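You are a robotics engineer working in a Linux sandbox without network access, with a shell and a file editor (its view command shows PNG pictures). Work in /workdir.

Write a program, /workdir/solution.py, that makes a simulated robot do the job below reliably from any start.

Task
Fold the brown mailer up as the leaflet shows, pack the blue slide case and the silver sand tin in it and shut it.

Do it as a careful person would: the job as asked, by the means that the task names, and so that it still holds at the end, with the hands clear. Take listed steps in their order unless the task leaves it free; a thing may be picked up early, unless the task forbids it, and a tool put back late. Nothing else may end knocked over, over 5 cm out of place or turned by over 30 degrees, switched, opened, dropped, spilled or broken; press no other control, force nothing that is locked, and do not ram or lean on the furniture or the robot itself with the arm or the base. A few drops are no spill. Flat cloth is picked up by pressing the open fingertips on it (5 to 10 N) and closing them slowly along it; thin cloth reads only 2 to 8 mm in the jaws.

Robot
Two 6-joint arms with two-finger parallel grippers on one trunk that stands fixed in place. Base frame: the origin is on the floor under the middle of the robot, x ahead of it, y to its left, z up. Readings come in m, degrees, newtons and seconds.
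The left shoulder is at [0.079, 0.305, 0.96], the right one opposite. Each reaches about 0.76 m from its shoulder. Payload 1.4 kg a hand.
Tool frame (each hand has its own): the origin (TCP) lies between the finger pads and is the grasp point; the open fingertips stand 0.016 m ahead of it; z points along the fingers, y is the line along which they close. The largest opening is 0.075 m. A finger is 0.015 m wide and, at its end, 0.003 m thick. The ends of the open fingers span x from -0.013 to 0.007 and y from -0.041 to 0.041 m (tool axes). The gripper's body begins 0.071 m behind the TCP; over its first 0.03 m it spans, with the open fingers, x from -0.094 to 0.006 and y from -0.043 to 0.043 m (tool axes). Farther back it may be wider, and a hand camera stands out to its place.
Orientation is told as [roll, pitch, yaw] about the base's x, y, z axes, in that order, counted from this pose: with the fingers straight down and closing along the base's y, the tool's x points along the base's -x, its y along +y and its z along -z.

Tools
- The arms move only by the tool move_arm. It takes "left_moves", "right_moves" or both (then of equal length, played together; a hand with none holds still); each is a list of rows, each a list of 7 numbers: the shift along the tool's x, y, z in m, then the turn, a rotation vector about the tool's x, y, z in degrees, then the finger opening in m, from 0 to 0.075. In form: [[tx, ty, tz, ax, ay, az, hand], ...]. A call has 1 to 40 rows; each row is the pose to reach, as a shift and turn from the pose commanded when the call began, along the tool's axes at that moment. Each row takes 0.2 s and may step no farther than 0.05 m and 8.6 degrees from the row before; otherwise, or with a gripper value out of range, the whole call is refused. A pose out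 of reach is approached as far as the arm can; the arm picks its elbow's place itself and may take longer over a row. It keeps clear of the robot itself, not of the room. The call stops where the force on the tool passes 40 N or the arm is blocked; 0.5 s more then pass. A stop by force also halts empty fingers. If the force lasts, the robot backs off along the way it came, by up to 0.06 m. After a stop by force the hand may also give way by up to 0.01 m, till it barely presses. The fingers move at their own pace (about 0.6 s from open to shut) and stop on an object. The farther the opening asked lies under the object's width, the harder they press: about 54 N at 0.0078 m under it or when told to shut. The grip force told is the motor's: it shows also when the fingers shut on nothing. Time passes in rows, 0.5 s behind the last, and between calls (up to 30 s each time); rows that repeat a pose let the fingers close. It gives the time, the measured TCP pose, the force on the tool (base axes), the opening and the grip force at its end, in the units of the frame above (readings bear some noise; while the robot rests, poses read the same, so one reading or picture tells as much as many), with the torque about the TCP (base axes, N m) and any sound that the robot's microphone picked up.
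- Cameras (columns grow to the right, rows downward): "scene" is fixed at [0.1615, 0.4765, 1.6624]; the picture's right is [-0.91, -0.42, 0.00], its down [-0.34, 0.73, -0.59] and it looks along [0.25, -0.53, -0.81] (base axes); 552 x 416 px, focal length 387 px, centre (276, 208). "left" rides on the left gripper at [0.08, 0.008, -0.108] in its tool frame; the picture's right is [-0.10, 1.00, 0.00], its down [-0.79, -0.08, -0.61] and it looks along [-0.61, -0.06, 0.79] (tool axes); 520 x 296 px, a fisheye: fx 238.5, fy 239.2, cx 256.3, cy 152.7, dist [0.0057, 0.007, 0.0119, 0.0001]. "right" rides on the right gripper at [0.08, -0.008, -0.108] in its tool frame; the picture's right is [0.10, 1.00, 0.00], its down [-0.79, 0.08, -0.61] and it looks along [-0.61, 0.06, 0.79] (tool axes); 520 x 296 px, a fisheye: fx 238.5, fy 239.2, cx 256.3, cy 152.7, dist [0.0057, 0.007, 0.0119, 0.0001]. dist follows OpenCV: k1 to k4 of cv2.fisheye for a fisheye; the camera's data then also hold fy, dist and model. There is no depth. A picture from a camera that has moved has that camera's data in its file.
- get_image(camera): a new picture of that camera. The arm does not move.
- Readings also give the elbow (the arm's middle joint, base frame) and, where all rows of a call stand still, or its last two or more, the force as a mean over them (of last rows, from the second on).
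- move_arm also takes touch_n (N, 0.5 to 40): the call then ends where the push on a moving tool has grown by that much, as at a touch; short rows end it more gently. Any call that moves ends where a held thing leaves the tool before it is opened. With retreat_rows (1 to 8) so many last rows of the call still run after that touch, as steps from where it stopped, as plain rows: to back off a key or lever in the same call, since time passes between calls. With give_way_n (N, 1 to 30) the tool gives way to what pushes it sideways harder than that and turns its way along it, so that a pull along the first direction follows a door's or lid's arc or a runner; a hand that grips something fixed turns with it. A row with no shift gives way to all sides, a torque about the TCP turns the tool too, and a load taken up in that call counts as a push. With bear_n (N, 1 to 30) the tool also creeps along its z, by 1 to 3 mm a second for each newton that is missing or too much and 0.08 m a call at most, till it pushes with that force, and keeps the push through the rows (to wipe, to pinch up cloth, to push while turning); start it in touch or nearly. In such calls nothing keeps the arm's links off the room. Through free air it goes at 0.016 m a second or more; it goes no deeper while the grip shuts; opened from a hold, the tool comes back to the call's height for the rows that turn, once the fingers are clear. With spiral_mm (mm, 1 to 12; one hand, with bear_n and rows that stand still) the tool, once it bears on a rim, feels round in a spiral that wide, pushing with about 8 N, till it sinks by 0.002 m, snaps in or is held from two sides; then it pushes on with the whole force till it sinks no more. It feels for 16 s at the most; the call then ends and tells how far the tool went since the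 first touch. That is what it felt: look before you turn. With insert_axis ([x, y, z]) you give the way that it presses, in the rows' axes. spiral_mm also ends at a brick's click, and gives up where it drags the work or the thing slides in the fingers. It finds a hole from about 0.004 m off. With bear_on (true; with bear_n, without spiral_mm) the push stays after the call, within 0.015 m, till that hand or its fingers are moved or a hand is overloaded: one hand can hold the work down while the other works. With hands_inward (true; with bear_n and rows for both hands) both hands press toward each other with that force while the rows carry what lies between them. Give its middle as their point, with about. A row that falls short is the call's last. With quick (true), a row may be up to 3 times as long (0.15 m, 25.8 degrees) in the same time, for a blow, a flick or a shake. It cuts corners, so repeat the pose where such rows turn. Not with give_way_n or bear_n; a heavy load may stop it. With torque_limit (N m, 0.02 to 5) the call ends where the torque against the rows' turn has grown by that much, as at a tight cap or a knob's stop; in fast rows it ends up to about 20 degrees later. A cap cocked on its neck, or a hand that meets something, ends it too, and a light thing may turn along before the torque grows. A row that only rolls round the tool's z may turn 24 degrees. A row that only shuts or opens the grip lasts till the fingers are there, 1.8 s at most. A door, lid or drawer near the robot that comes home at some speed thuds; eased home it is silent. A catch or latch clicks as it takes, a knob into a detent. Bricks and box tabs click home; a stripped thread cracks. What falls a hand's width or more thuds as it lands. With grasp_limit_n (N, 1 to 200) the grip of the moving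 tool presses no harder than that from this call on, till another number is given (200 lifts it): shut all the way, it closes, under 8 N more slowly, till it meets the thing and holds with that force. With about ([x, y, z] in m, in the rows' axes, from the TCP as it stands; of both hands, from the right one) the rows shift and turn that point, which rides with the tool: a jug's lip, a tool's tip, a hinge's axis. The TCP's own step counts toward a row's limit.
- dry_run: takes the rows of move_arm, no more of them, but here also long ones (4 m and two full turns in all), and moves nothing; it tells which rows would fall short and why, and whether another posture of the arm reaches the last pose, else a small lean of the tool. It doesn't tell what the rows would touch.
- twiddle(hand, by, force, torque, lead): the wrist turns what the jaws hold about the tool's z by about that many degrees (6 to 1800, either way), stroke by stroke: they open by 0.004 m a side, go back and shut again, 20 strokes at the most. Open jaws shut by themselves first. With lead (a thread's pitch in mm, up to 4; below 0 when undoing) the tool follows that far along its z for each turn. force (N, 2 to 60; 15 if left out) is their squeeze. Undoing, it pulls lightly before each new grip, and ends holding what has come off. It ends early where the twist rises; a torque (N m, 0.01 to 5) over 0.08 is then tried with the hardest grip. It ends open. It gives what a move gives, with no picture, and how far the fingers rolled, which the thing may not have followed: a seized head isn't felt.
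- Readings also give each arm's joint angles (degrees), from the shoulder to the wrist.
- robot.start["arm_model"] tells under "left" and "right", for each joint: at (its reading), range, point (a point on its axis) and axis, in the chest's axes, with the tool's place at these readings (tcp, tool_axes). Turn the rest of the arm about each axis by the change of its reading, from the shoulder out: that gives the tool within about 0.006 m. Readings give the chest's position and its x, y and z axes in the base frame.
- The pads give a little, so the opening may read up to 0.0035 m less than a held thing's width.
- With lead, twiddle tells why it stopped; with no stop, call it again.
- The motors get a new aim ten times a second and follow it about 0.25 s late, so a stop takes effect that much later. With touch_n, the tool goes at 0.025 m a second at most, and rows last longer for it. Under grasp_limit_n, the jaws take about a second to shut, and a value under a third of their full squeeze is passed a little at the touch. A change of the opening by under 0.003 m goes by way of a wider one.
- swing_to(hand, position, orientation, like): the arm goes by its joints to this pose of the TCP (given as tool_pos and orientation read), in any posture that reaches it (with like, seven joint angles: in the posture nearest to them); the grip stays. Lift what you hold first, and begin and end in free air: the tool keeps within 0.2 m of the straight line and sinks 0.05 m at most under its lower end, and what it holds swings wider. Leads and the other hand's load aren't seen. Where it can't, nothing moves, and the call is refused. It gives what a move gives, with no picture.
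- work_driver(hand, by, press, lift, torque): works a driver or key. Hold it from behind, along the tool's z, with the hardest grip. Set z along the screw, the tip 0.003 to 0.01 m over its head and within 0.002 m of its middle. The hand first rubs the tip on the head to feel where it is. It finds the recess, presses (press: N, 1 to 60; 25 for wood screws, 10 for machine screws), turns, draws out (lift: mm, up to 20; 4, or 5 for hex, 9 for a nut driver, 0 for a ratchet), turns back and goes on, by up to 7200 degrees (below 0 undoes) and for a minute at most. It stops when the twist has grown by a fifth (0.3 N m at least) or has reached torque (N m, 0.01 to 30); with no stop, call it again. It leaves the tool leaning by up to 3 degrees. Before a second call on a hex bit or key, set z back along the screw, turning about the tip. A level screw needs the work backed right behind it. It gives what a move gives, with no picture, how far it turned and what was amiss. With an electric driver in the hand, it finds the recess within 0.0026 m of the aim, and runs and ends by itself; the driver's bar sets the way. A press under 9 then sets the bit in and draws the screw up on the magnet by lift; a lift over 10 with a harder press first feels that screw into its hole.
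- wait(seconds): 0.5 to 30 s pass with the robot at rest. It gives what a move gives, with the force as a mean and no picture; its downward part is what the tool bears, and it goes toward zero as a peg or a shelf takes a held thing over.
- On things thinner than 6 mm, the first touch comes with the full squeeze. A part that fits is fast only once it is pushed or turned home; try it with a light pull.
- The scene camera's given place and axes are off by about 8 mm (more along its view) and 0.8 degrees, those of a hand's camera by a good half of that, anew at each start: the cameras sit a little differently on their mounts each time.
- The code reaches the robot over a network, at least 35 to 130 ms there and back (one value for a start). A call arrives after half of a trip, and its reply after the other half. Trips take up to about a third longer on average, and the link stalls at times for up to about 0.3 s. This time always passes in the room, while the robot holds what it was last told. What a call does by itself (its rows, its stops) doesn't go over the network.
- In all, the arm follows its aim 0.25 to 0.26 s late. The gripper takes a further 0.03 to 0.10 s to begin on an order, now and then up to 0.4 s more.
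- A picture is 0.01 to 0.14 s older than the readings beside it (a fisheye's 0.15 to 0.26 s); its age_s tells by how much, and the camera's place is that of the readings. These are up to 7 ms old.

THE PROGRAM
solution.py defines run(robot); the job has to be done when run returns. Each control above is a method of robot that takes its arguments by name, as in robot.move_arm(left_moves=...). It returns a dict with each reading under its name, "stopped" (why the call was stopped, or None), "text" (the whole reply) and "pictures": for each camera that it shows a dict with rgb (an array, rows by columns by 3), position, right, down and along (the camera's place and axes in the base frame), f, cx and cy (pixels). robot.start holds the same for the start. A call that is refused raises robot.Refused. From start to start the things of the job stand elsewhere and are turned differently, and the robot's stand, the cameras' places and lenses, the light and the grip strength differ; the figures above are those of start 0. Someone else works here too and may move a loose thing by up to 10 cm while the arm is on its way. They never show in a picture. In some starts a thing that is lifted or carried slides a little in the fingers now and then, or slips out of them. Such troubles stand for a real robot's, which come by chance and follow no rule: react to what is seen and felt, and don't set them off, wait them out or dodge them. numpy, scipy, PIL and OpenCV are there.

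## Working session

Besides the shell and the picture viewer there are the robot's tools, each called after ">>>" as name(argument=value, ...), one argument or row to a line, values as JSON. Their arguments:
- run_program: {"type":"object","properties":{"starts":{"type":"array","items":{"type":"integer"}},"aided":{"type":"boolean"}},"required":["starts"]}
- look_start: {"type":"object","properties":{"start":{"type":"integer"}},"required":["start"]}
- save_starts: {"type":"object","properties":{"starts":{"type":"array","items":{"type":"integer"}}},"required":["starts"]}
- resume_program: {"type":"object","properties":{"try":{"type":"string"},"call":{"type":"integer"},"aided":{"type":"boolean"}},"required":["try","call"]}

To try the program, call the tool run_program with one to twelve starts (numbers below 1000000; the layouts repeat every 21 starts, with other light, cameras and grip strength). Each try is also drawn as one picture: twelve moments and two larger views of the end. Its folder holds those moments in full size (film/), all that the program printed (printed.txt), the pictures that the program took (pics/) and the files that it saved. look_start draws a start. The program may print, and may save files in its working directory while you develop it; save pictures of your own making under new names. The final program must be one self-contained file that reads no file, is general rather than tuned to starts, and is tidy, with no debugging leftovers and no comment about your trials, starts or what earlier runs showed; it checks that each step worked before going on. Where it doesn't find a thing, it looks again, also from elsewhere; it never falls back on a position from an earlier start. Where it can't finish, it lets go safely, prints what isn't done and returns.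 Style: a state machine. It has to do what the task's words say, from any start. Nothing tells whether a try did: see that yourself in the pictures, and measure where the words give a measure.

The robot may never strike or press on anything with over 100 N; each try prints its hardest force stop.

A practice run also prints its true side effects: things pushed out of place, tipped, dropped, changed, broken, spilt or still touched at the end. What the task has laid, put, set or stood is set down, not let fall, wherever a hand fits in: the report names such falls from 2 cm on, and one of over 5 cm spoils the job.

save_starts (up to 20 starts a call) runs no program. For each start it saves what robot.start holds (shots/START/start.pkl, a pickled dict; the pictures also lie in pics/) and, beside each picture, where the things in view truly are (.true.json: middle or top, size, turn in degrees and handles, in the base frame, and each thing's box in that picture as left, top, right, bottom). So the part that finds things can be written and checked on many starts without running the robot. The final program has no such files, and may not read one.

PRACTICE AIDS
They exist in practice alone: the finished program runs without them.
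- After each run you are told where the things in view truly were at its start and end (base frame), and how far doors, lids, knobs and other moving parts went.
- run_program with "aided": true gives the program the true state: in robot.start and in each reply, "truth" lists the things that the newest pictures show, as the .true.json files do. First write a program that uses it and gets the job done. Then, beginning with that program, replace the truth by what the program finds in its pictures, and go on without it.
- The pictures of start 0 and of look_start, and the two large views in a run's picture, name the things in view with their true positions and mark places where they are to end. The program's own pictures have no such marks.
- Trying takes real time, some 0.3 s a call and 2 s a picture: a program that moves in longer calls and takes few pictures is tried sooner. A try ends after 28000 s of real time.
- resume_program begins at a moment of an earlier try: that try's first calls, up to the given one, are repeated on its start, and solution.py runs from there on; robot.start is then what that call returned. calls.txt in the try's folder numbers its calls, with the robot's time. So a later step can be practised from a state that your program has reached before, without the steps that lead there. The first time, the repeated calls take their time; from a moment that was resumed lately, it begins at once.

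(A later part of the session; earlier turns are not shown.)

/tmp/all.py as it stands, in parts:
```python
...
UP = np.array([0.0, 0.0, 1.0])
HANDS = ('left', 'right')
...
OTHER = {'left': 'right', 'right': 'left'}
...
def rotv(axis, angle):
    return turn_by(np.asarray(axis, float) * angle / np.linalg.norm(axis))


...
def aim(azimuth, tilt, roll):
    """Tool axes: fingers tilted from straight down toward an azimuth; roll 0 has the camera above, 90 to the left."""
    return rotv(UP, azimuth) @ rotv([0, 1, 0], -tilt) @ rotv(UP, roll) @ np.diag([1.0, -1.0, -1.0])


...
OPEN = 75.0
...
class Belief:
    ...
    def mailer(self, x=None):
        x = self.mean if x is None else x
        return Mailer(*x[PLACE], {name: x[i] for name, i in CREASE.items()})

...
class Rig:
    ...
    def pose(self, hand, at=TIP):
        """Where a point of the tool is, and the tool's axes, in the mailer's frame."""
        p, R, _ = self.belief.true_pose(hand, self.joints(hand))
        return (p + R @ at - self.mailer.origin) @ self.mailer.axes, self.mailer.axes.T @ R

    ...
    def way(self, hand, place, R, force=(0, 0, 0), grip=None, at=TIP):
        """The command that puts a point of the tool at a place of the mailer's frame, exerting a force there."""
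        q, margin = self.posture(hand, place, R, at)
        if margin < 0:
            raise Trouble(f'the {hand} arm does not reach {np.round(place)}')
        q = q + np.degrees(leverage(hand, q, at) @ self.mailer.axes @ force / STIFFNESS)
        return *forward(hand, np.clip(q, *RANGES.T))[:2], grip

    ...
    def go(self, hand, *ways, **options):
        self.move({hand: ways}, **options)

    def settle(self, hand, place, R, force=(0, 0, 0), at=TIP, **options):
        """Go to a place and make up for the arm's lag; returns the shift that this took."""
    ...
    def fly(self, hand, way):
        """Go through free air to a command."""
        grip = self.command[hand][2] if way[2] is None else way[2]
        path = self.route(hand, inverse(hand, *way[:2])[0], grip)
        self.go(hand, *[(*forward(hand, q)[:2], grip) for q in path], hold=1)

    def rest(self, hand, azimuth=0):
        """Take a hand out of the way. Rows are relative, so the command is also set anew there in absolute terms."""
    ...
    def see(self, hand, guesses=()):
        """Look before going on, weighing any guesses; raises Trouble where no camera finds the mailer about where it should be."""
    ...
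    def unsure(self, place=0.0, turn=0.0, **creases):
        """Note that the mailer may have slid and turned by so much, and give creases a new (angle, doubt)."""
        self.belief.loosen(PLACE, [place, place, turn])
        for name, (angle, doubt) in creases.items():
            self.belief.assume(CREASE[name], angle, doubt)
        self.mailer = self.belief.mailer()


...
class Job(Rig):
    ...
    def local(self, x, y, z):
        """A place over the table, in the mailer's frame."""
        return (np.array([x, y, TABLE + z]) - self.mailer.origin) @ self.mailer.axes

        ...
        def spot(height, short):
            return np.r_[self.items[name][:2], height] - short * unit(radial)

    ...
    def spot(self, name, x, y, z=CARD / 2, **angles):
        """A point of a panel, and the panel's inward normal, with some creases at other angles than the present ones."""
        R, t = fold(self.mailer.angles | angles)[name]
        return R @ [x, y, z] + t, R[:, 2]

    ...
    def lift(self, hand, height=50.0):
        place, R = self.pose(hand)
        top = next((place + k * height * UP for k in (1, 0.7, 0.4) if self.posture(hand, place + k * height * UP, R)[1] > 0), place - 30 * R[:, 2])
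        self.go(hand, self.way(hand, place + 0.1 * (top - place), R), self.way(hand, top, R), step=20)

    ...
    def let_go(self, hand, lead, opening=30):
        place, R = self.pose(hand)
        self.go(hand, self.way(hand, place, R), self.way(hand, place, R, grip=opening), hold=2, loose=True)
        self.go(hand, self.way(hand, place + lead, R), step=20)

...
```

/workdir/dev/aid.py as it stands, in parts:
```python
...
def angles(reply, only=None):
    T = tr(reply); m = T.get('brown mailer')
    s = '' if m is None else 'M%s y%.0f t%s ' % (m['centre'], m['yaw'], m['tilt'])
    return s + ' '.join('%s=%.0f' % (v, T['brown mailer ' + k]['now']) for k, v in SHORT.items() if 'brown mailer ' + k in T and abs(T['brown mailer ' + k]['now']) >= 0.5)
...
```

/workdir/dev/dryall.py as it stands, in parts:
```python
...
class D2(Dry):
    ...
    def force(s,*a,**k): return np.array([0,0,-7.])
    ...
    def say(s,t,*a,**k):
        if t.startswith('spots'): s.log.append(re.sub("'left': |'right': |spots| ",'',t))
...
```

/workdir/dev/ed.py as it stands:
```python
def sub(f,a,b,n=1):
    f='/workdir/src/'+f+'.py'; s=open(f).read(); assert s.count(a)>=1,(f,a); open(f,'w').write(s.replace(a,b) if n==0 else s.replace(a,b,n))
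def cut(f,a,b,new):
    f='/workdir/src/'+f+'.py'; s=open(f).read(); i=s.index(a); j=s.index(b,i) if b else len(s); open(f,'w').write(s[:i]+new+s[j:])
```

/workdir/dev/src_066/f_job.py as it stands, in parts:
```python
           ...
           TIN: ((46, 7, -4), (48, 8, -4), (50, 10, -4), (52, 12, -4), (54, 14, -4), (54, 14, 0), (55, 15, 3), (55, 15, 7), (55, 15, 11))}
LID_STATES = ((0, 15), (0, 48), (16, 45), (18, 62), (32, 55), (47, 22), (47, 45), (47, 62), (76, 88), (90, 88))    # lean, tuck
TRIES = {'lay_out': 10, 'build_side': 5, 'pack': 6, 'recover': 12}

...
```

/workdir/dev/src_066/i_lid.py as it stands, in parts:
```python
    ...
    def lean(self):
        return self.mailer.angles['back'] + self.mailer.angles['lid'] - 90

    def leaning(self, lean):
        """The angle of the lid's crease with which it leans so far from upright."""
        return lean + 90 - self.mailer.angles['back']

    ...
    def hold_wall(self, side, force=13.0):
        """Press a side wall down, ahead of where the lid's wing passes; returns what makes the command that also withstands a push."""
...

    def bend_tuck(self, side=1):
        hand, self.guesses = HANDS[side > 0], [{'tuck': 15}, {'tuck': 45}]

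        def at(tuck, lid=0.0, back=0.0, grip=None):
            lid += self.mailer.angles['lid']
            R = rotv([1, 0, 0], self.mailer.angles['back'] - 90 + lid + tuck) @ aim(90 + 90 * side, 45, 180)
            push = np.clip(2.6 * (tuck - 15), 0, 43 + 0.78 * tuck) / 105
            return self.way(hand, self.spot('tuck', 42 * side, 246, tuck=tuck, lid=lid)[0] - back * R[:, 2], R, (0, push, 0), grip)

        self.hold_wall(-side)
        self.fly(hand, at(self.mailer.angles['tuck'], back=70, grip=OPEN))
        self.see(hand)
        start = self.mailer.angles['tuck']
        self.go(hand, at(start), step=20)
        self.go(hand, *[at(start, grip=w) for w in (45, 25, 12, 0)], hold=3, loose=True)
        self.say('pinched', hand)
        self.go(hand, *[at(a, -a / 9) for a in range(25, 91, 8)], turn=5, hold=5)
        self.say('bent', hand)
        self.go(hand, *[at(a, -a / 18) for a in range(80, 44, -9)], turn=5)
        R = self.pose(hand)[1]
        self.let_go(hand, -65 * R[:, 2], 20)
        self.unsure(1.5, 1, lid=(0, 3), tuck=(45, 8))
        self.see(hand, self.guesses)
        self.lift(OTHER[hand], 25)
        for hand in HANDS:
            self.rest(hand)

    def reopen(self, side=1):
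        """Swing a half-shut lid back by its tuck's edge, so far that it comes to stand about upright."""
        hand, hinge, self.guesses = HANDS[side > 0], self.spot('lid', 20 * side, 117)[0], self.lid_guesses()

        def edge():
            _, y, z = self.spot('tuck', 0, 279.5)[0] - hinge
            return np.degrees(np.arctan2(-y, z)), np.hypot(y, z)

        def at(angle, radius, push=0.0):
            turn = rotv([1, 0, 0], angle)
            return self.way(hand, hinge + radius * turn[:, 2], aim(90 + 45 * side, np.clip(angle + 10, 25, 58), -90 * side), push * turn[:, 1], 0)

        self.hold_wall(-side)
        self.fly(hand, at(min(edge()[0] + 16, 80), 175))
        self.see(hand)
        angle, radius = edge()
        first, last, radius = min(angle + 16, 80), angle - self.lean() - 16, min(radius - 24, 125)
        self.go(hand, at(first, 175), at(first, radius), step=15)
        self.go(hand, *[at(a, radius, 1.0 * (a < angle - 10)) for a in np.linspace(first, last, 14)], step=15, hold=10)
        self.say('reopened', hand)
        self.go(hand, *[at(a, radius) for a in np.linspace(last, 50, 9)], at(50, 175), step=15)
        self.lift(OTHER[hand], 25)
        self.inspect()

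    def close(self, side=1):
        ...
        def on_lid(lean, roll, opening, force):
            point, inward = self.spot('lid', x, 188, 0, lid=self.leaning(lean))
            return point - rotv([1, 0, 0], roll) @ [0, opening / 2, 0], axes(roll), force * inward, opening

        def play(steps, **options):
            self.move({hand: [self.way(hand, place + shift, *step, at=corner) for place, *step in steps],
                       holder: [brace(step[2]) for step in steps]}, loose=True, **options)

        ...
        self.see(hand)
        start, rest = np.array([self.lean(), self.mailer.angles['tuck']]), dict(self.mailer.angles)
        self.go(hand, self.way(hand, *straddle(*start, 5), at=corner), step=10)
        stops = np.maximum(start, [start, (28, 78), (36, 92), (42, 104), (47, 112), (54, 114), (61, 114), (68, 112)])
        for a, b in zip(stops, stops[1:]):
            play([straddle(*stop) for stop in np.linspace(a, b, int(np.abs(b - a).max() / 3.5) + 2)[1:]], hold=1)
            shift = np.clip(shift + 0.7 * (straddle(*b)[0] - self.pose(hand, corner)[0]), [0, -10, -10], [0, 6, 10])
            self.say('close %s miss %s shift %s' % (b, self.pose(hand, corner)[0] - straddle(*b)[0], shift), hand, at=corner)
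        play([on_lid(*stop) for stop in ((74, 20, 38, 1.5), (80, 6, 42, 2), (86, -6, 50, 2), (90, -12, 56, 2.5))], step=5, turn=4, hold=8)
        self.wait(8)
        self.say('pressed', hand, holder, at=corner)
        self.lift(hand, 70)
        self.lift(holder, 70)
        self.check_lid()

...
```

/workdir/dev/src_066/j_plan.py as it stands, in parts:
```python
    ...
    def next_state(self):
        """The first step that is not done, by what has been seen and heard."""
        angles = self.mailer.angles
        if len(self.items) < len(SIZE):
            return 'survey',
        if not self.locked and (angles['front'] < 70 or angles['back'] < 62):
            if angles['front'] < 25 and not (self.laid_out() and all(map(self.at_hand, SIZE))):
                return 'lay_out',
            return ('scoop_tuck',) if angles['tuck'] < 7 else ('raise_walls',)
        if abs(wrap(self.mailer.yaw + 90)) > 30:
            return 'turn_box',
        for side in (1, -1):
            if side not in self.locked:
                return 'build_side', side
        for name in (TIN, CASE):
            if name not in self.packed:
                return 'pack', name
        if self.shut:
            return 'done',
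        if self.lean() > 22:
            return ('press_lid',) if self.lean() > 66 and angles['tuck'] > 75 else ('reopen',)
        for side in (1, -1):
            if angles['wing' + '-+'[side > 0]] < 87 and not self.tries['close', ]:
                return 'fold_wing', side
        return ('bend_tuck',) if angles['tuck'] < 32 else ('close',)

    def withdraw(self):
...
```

```bash
cd /workdir; sed -n '/    def take/,/    def park/p' src/f_job.py | cut -c1-200; sed -n 244,256p runs/067_start84/calls.txt; grep -n "took\|carried" runs/067_start84/log.txt runs/065_start*/log.txt | grep took | sed 's/| box.*//' | awk '{print}' | cut -c10-100 | head -50; ls runs/067_start84/pics | grep -E "^2[6-9].*png" | tr '\n' ' '
```

```text
    def take(self, name, tilts):
        """Grip an item; returns the hand and its azimuth and tilt, or None where no grasp with these tilts is at hand."""
        for _ in range(5):
            (hand, _, _), before, grasp = self.hand_for(name), self.items[name], self.grasp_for(name, tilts)
            if grasp is None:
                return None
            R = self.heading(*grasp, 180)
            self.fly(hand, self.way(hand, self.local(*before[:2], 80), R, grip=OPEN))
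            if not self.spy(name, hand, before):
                self.seek(name)
                continue
            x, y, yaw = self.items[name]
            twist = wrap(yaw - grasp[0], 180) * (name == CASE)
            if np.hypot(x - before[0], y - before[1]) > 15 or abs(twist) > 8:
                continue
            grasp = grasp[0] + twist, grasp[1]
            R = self.heading(*grasp, 180)
            self.go(hand, self.way(hand, self.local(x, y, 32), R), step=20)
            if self.spy(name, hand, before) and np.hypot(*(self.items[name][:2] - [x, y])) > 8:
                continue
            self.settle(hand, self.local(x, y, 4), R, step=12)
            self.grip(hand, 0, grasp_limit_n=30)
            self.say('took', hand)
            if -5 < self.opening(hand) - SIZE[name][1] < 3:
                del self.others[name]
                return hand, *grasp
            self.grip(hand, OPEN, loose=True, grasp_limit_n=200)
            self.lift(hand, 70)
        raise Trouble(f'the {name} does not come between the fingers')

    def bring(self, name, hand, stops):
        """Carry the held item through stops (place in the mailer's frame, azimuth, tilt), set it down at the last and open."""
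        steps = [step for a, b in zip(stops, stops[1:]) for step in np.linspace(a, b, int(np.abs(np.subtract(b, a)).max() / 25) + 2)[1:]]
        ways = [self.way(hand, step[:3], self.heading(*step[3:], 180)) for step in steps]
        place, R = steps[-1][:3], self.heading(*steps[-1][3:], 180)
        self.guesses = []
        try:
            self.go(hand, *ways[:-1], step=26)
            if self.opening(hand) < SIZE[name][1] - 8:
                raise Trouble(f'the {name} has slipped out')
        except Trouble:
            self.put_back(name, hand, ways)
            raise
        self.say('carried', hand)
        shift = self.settle(hand, place + 12 * UP, R, step=10)
        self.go(hand, self.way(hand, place + shift - 2 * UP, R), step=5, hold=1)
        self.say('down', hand)
        self.grip(hand, SIZE[name][1] + 7, hold=2, grasp_limit_n=200)
        self.lay(name, np.r_[(self.mailer.origin + self.mailer.axes @ place)[:2], steps[-1][3]])

    def put_back(self, name, hand, ways):
        """After a mishap on the way: carry the item back if it is still held, else note where it has left the fingers."""
        here = self.read_pose(hand)[0]
        if self.opening(hand) > SIZE[name][1] - 8 and self.reading[hand + '_grasp_force'] > 3:
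            nearest = np.argmin([np.linalg.norm(way[0] - here) for way in ways])
            self.go(hand, *ways[nearest::-1], (ways[0][0] - 16 * UP, *ways[0][1:]), step=12, hold=1, loose=True)
        self.lay(name, np.r_[(self.mailer.origin + self.mailer.axes @ self.pose(hand)[0])[:2], self.items[name][2]])

    def in_the_way(self, x, y, radius):
        if np.hypot((x - self.path[-1][0]) / (250 + radius), y / (295 + radius)) < 1:
            return True
        return any(cdist([[x, y]], (BLANK @ rotv(UP, pose[2]).T)[:, :2] + pose[:2]).min() < radius + 20 for pose in self.path)

    def berth(self, name, hand):
        """A free place beside the work, on a hand's side."""
        low, high = self.table
        places = itertools.product(range(360, 520, 20), SIDE[hand] * np.arange(340, 540, 20))
        for x, y in sorted(places, key=lambda place: np.hypot(place[0] - 400, abs(place[1]) - 400)):
            crowded = any(np.hypot(x - pose[0], y - pose[1]) < 130 for other, pose in self.items.items() if other != name)
            if x > low[0] + 80 and low[1] + 70 < y < high[1] - 70 and not crowded and not self.in_the_way(x, y, 45):
                return x, y
        raise Trouble(f'there is no free place for the {name}')

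    def draw_near(self, name):
        """Slide an item that lies too far off for a grasp toward the arm: the tin nipped by the fingertips, the case pressed on top."""
        (hand, radial, _), press = self.hand_for(name), 5.0 * (name == CASE)

        def spot(height, short):
            return np.r_[self.items[name][:2], height] - short * unit(radial)

        def suited():
            for tilt, height, short in DRAWING[name]:
                R = self.heading(radial, tilt, 180)
                if self.posture(hand, self.local(*spot(height, short)), R)[1] > 3:
                    break
            return R, height, short

        R = suited()[0]
        if self.posture(hand, self.local(*spot(125, 65)), R)[1] < 0:
            return self.seek(name)
        self.fly(hand, self.way(hand, self.local(*spot(125, 65)), R, grip=OPEN))
        if not self.spy(name, hand, self.items[name]):
            return self.seek(name)
        R, height, short = suited()
        start, obstacles = spot(height, short), self.obstacles(hand, but=name)[:, :2]

        def track(turn):
            return start - np.outer(np.arange(15, 125, 15), unit(radial + turn))

        turn = max(range(-60, 61, 15), key=lambda turn: min(cdist(track(turn)[:, :2], obstacles).min(), 60) - abs(turn) / 10)
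        force = -(press * UP + (0.5 + 0.5 * press) * unit(radial + turn)) @ self.mailer.axes
        self.go(hand, self.way(hand, self.local(*spot(height + 20, short + 15)), R, grip=0 if press else OPEN), step=15, hold=2)
        self.go(hand, self.way(hand, self.local(*start), R), self.way(hand, self.local(*start), R, -press * UP), step=5)
        self.grip(hand, 0, grasp_limit_n=12, loose=True)
        self.say('nipped', hand)
        if press or self.opening(hand) > 40:
            self.go(hand, *[self.way(hand, self.local(*place), R, force) for place in track(turn)], step=12, hold=1, loose=True)
            self.lay(name, np.r_[track(turn)[-1, :2], self.items[name][2]])
        self.say('drawn', hand)
        self.grip(hand, 0 if press else OPEN, grasp_limit_n=200, loose=True)
        self.lift(hand, 70)
        self.grip(hand, OPEN)
        if not self.spy(name, hand, self.items[name]):
            self.seek(name)

    def park(self, name):
244 548.5 s move_arm
245 549.3 s swing_to
246 552.5 s move_arm
247 552.6 s get_image
248 554.0 s move_arm
249 554.0 s get_image
250 555.5 s move_arm
251 556.2 s move_arm
252 557.0 s move_arm
253 557.8 s move_arm
254 559.1 s move_arm
255 560.7 s move_arm
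256 562.5 s move_arm
start84/log.txt:14:41 took L[-313.6 -156.5    3.8] F[-0.1  0.4 -1. ] w36.4 
start84/log.txt:124:233 took R[513.6  91.9   4.9] F[ 0.3  1.2 -2.8] w52.9 
start84/log.txt:138:276 took L[-408.9    4.     4.6] F[  0.4   5.3 -12.7] w36.3 
start34/log.txt:14:41 took L[-249.3  122.8    3.6] F[ 0.2 -0.  -1.2] w36.3 
start35/log.txt:14:41 took L[-270.6  107.8    2.4] F[ 0.1 -0.  -0.2] w36.4 
start35/log.txt:19:55 took R[243.1 176.9   2.3] F[-0.   0.2  0.4] w53.1 
start35/log.txt:136:255 took R[395.7  15.6   3.2] F[-0.1  0.3 -0.3] w53.4 
start35/log.txt:144:271 took L[-404.7  -16.1    4. ] F[ 0.1 -0.4  0.9] w36.3 
start43/log.txt:14:40 took R[-122.2  240.8    4. ] F[-0.  -0.2 -0.1] w53.1 
start43/log.txt:130:236 took R[392.9   7.4   4.3] F[ 0.4  0.8 -2.2] w0.2 
start43/log.txt:134:246 took R[463.   75.9   4.3] F[ 0.1  0.3 -0.8] w53.1 
start43/log.txt:142:265 took L[-429.4   82.7    4.5] F[ 0.1  0.3 -2.6] w36.3 
start44/log.txt:14:40 took L[-229.9 -209.8    4.5] F[-0.1 -0.  -0.8] w36.6 
start44/log.txt:140:250 took R[396.9 177.    3.8] F[-0.   0.1 -0. ] w52.8 
start44/log.txt:148:267 took L[-401.1   -8.     3.5] F[ 0.1  1.7 -4.2] w36.3 
start45/log.txt:14:40 took L[-130.7 -227.7    4.4] F[-0.1  0.  -0.7] w36.5 
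start45/log.txt:19:54 took R[169.5 164.8   3.7] F[-0.1  0.1  0.2] w52.8 
start45/log.txt:124:238 took R[438.7   8.9   4.3] F[-0.2 -0.  -0.1] w52.7 
start45/log.txt:132:255 took L[-400.4   -7.     4.8] F[-0.2  0.9 -2.6] w36.4 
start46/log.txt:14:41 took L[-230.   168.3    3. ] F[-0.   0.  -0.2] w36.4 
start46/log.txt:142:268 took R[441.5   2.7   3.8] F[-0.   0.6 -1.5] w53.1 
start46/log.txt:150:284 took L[-401.1   -0.3    4.6] F[ 0.2  0.1 -0.3] w36.5 
start48/log.txt:112:212 took R[363.9  -4.5   4.4] F[ 0.2  0.4 -0.5] w53.0 
start48/log.txt:120:227 took L[-343.7   99.     4.7] F[ 0.1  0.4 -0.8] w36.4 
start49/log.txt:14:40 took L[214.3 122.2   4.5] F[-0.2  0.1 -0.9] w36.6 
start49/log.txt:19:53 took R[-295.7   98.1    3.3] F[-0.   0.2  0.4] w53.1 
start49/log.txt:145:277 took R[395.4  14.7   3.7] F[-0.1 -0.6  1.3] w53.2 
start49/log.txt:153:293 took L[-403.9   -7.2    4.4] F[-0.2 -0.3  0.6] w36.3 
start51/log.txt:14:40 took L[325.5 278.7   4.3] F[ 0.2  0.1 -0.9] w36.3 
start51/log.txt:131:240 took R[306.3  49.4   3.6] F[-0.  -0.8  1.4] w52.9 
start51/log.txt:139:256 took L[-403.   -11.1    4.9] F[ 0.   1.3 -2.7] w36.4 
start53/log.txt:14:41 took L[207.8 113.2   3.5] F[-0.1 -0.1 -0.5] w36.5 
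start53/log.txt:132:243 took R[371.7  65.4   4.1] F[ 0.   0.2 -0.4] w53.3 
start53/log.txt:143:265 took L[-437.    45.9    5. ] F[ 0.4 -0.1 -0.1] w36.5 
start54/log.txt:14:40 took R[-164.9  283.8    4.2] F[ 0.1  0.  -0.3] w52.7 
start54/log.txt:117:221 took R[393.2  15.6   4.1] F[ 0.2  0.5 -0.9] w52.6 
start54/log.txt:125:236 took L[-342.3  -70.5    4.4] F[-0.2  0.  -0.7] w36.7 
start57/log.txt:14:40 took L[-278.6   73.3    4.4] F[-0.1  0.5 -0.4] w36.6 
start57/log.txt:133:243 took R[360.8 125.4   4.6] F[ 0.2 -0.  -0.4] w52.9 
start57/log.txt:141:260 took L[-401.8    8.9    3.3] F[ 0.3 -0.2  0.4] w36.0 
266_right.png 268_right.png 282_right.png 286_left.png 288_left.png 
```

```bash
cd /workdir; python3 - <<'E'
exec(open('/workdir/dev/ed.py').read())
sub('f_job',"""            self.settle(hand, self.local(x, y, 4), R, step=12)
""","""            self.settle(hand, self.local(x, y, 4), R, step=12)
            if self.force(hand)[2] < -4:
                self.go(hand, self.way(hand, self.pose(hand)[0] + 2 * UP, R), hold=1)
""")
sub('f_job',"((0, 15), (0, 48), (16, 45),","((0, 15), (0, 40), (-5, 62), (16, 45),")
sub('f_job',"(47, 22), (47, 45), (47, 62),","(47, 22), (47, 40), (47, 62),")
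sub('f_job',"'pack': 6,","'pack': 6, 'bend_tuck': 4,")
sub('j_plan',"""        return ('bend_tuck',) if angles['tuck'] < 32 else ('close',)
""","""        return ('bend_tuck',) if angles['tuck'] < 52 and self.tries['bend_tuck', ] < self.tries['close', ] + 2 else ('close',)
""")
cut('i_lid',"    def bend_tuck(self","    def reopen(self",'''    def bend_tuck(self, side=1):
        """Pinch the tuck and bend it well past square, drawing the lid back as it goes, so that it keeps a good part of the bend."""
        hand, self.guesses = HANDS[side > 0], [{'tuck': angle} for angle in (15, 40, 62)]

        def at(lean, tuck, back=0.0, grip=None):
            R = rotv([1, 0, 0], lean + tuck) @ aim(90 + 90 * side, 32, 180)
            push = np.clip(2.6 * (tuck - start[1]), 0, 43 + 0.78 * tuck) / 105
            return self.way(hand, self.spot('tuck', 20 * side, 249, tuck=tuck, lid=self.leaning(lean))[0] - back * R[:, 2], R, (0, push, 0), grip)

        self.hold_wall(-side)
        start = self.lean(), self.mailer.angles['tuck']
        self.fly(hand, at(*start, back=70, grip=OPEN))
        self.see(hand)
        start, bent, eased = (self.lean(), self.mailer.angles['tuck']), (-36, 116), (-12, 63)
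        self.go(hand, at(*start), step=20)
        self.go(hand, *[at(*start, grip=w) for w in (45, 25, 12, 0)], hold=3, loose=True)
        self.say('pinched', hand)
        self.go(hand, *[at(*stop) for stop in np.linspace(start, bent, 14)[1:]], turn=5, hold=5)
        self.say('bent', hand)
        self.go(hand, *[at(*stop) for stop in np.linspace(bent, eased, 8)[1:]], turn=5)
        self.let_go(hand, -65 * self.pose(hand)[1][:, 2], 20)
        self.unsure(1.5, 1, lid=(-3, 4), tuck=(62, 8))
        self.see(hand, self.guesses)
        self.lift(OTHER[hand], 25)
        for hand in HANDS:
            self.rest(hand)

''')
sub('i_lid',"""        play([on_lid(*stop)""","""        shift = np.minimum(shift, [0, 0, -3])
        play([on_lid(*stop)""")
E
cat dev/ed.py; sed -n '/def bend_tuck/,/def close/p' src/i_lid.py | sed -n 20,32p; ./mk work; python3 dev/dryall.py '[0,15,17,9]' '[1,2]' 2>&1 | cut -c1-330
```

```text
def sub(f,a,b,n=1):
    f='/workdir/src/'+f+'.py'; s=open(f).read(); assert s.count(a)>=1,(f,a); open(f,'w').write(s.replace(a,b) if n==0 else s.replace(a,b,n))
def cut(f,a,b,new):
    f='/workdir/src/'+f+'.py'; s=open(f).read(); i=s.index(a); j=s.index(b,i) if b else len(s); open(f,'w').write(s[:i]+new+s[j:])
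        self.go(hand, *[at(*stop) for stop in np.linspace(bent, eased, 8)[1:]], turn=5)
        self.let_go(hand, -65 * self.pose(hand)[1][:, 2], 20)
        self.unsure(1.5, 1, lid=(-3, 4), tuck=(62, 8))
        self.see(hand, self.guesses)
        self.lift(OTHER[hand], 25)
        for hand in HANDS:
            self.rest(hand)

    def reopen(self, side=1):
        """Swing a half-shut lid back by its tuck's edge, so far that it comes to stand about upright."""
        hand, hinge, self.guesses = HANDS[side > 0], self.spot('lid', 20 * side, 117)[0], self.lid_guesses()

        def edge():
0 100 [ 440.   50. -180.] b(l,14,20) {(-112,-82),(35,250)} s(r,-27,32) b(l,0,32) | build_side:-1 arms 41
0 200 [ 440.   50. -180.] b(l,14,20) {(-112,-82),(35,250)} s(r,-27,32) b(l,0,32) | reopen (0, 'right', array([ 72., -20., 175., -43., 109., -76.]), array([  80., -139.,  122.]))
15 115 [ 440.   50. -180.] b(l,-19,32) {(-112,-82),(112,82)} {(-112,-82),(35,250)} s(r,-7,32) b(l,0,32) | build_side:-1 arms 44
15 215 [ 440.   50. -180.] b(l,-19,32) {(-112,-82),(112,82)} {(-112,-82),(35,250)} s(r,-7,32) b(l,0,32) | build_side:-1 arms 42
17 117 [312. -50.   0.] b(l,-23,20) s(r,-31,0) {(-106,174),(190,0)} {(-35,250),(112,-82)} s(r,-16,32) b(l,0,32) | build_side:-1 arms 41
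17 217 [312. -50.   0.] b(l,-23,20) s(r,-31,0) {(-112,82),(190,0)} {(-35,250),(112,-82)} s(r,-16,32) b(l,0,32) | build_side:-1 arms 41
9 109 [344. -50.   0.] b(l,-61,0) {(106,174),(-112,-82)} {(35,250),(-112,-82)} s(r,-1,32) b(l,0,32) |
9 209 [344. -50.   0.] b(l,-61,0) {(106,174),(-112,-82)} {(106,174),(-35,-88)} s(r,-1,32) b(l,0,32) | build_side:-1 arms 38
```

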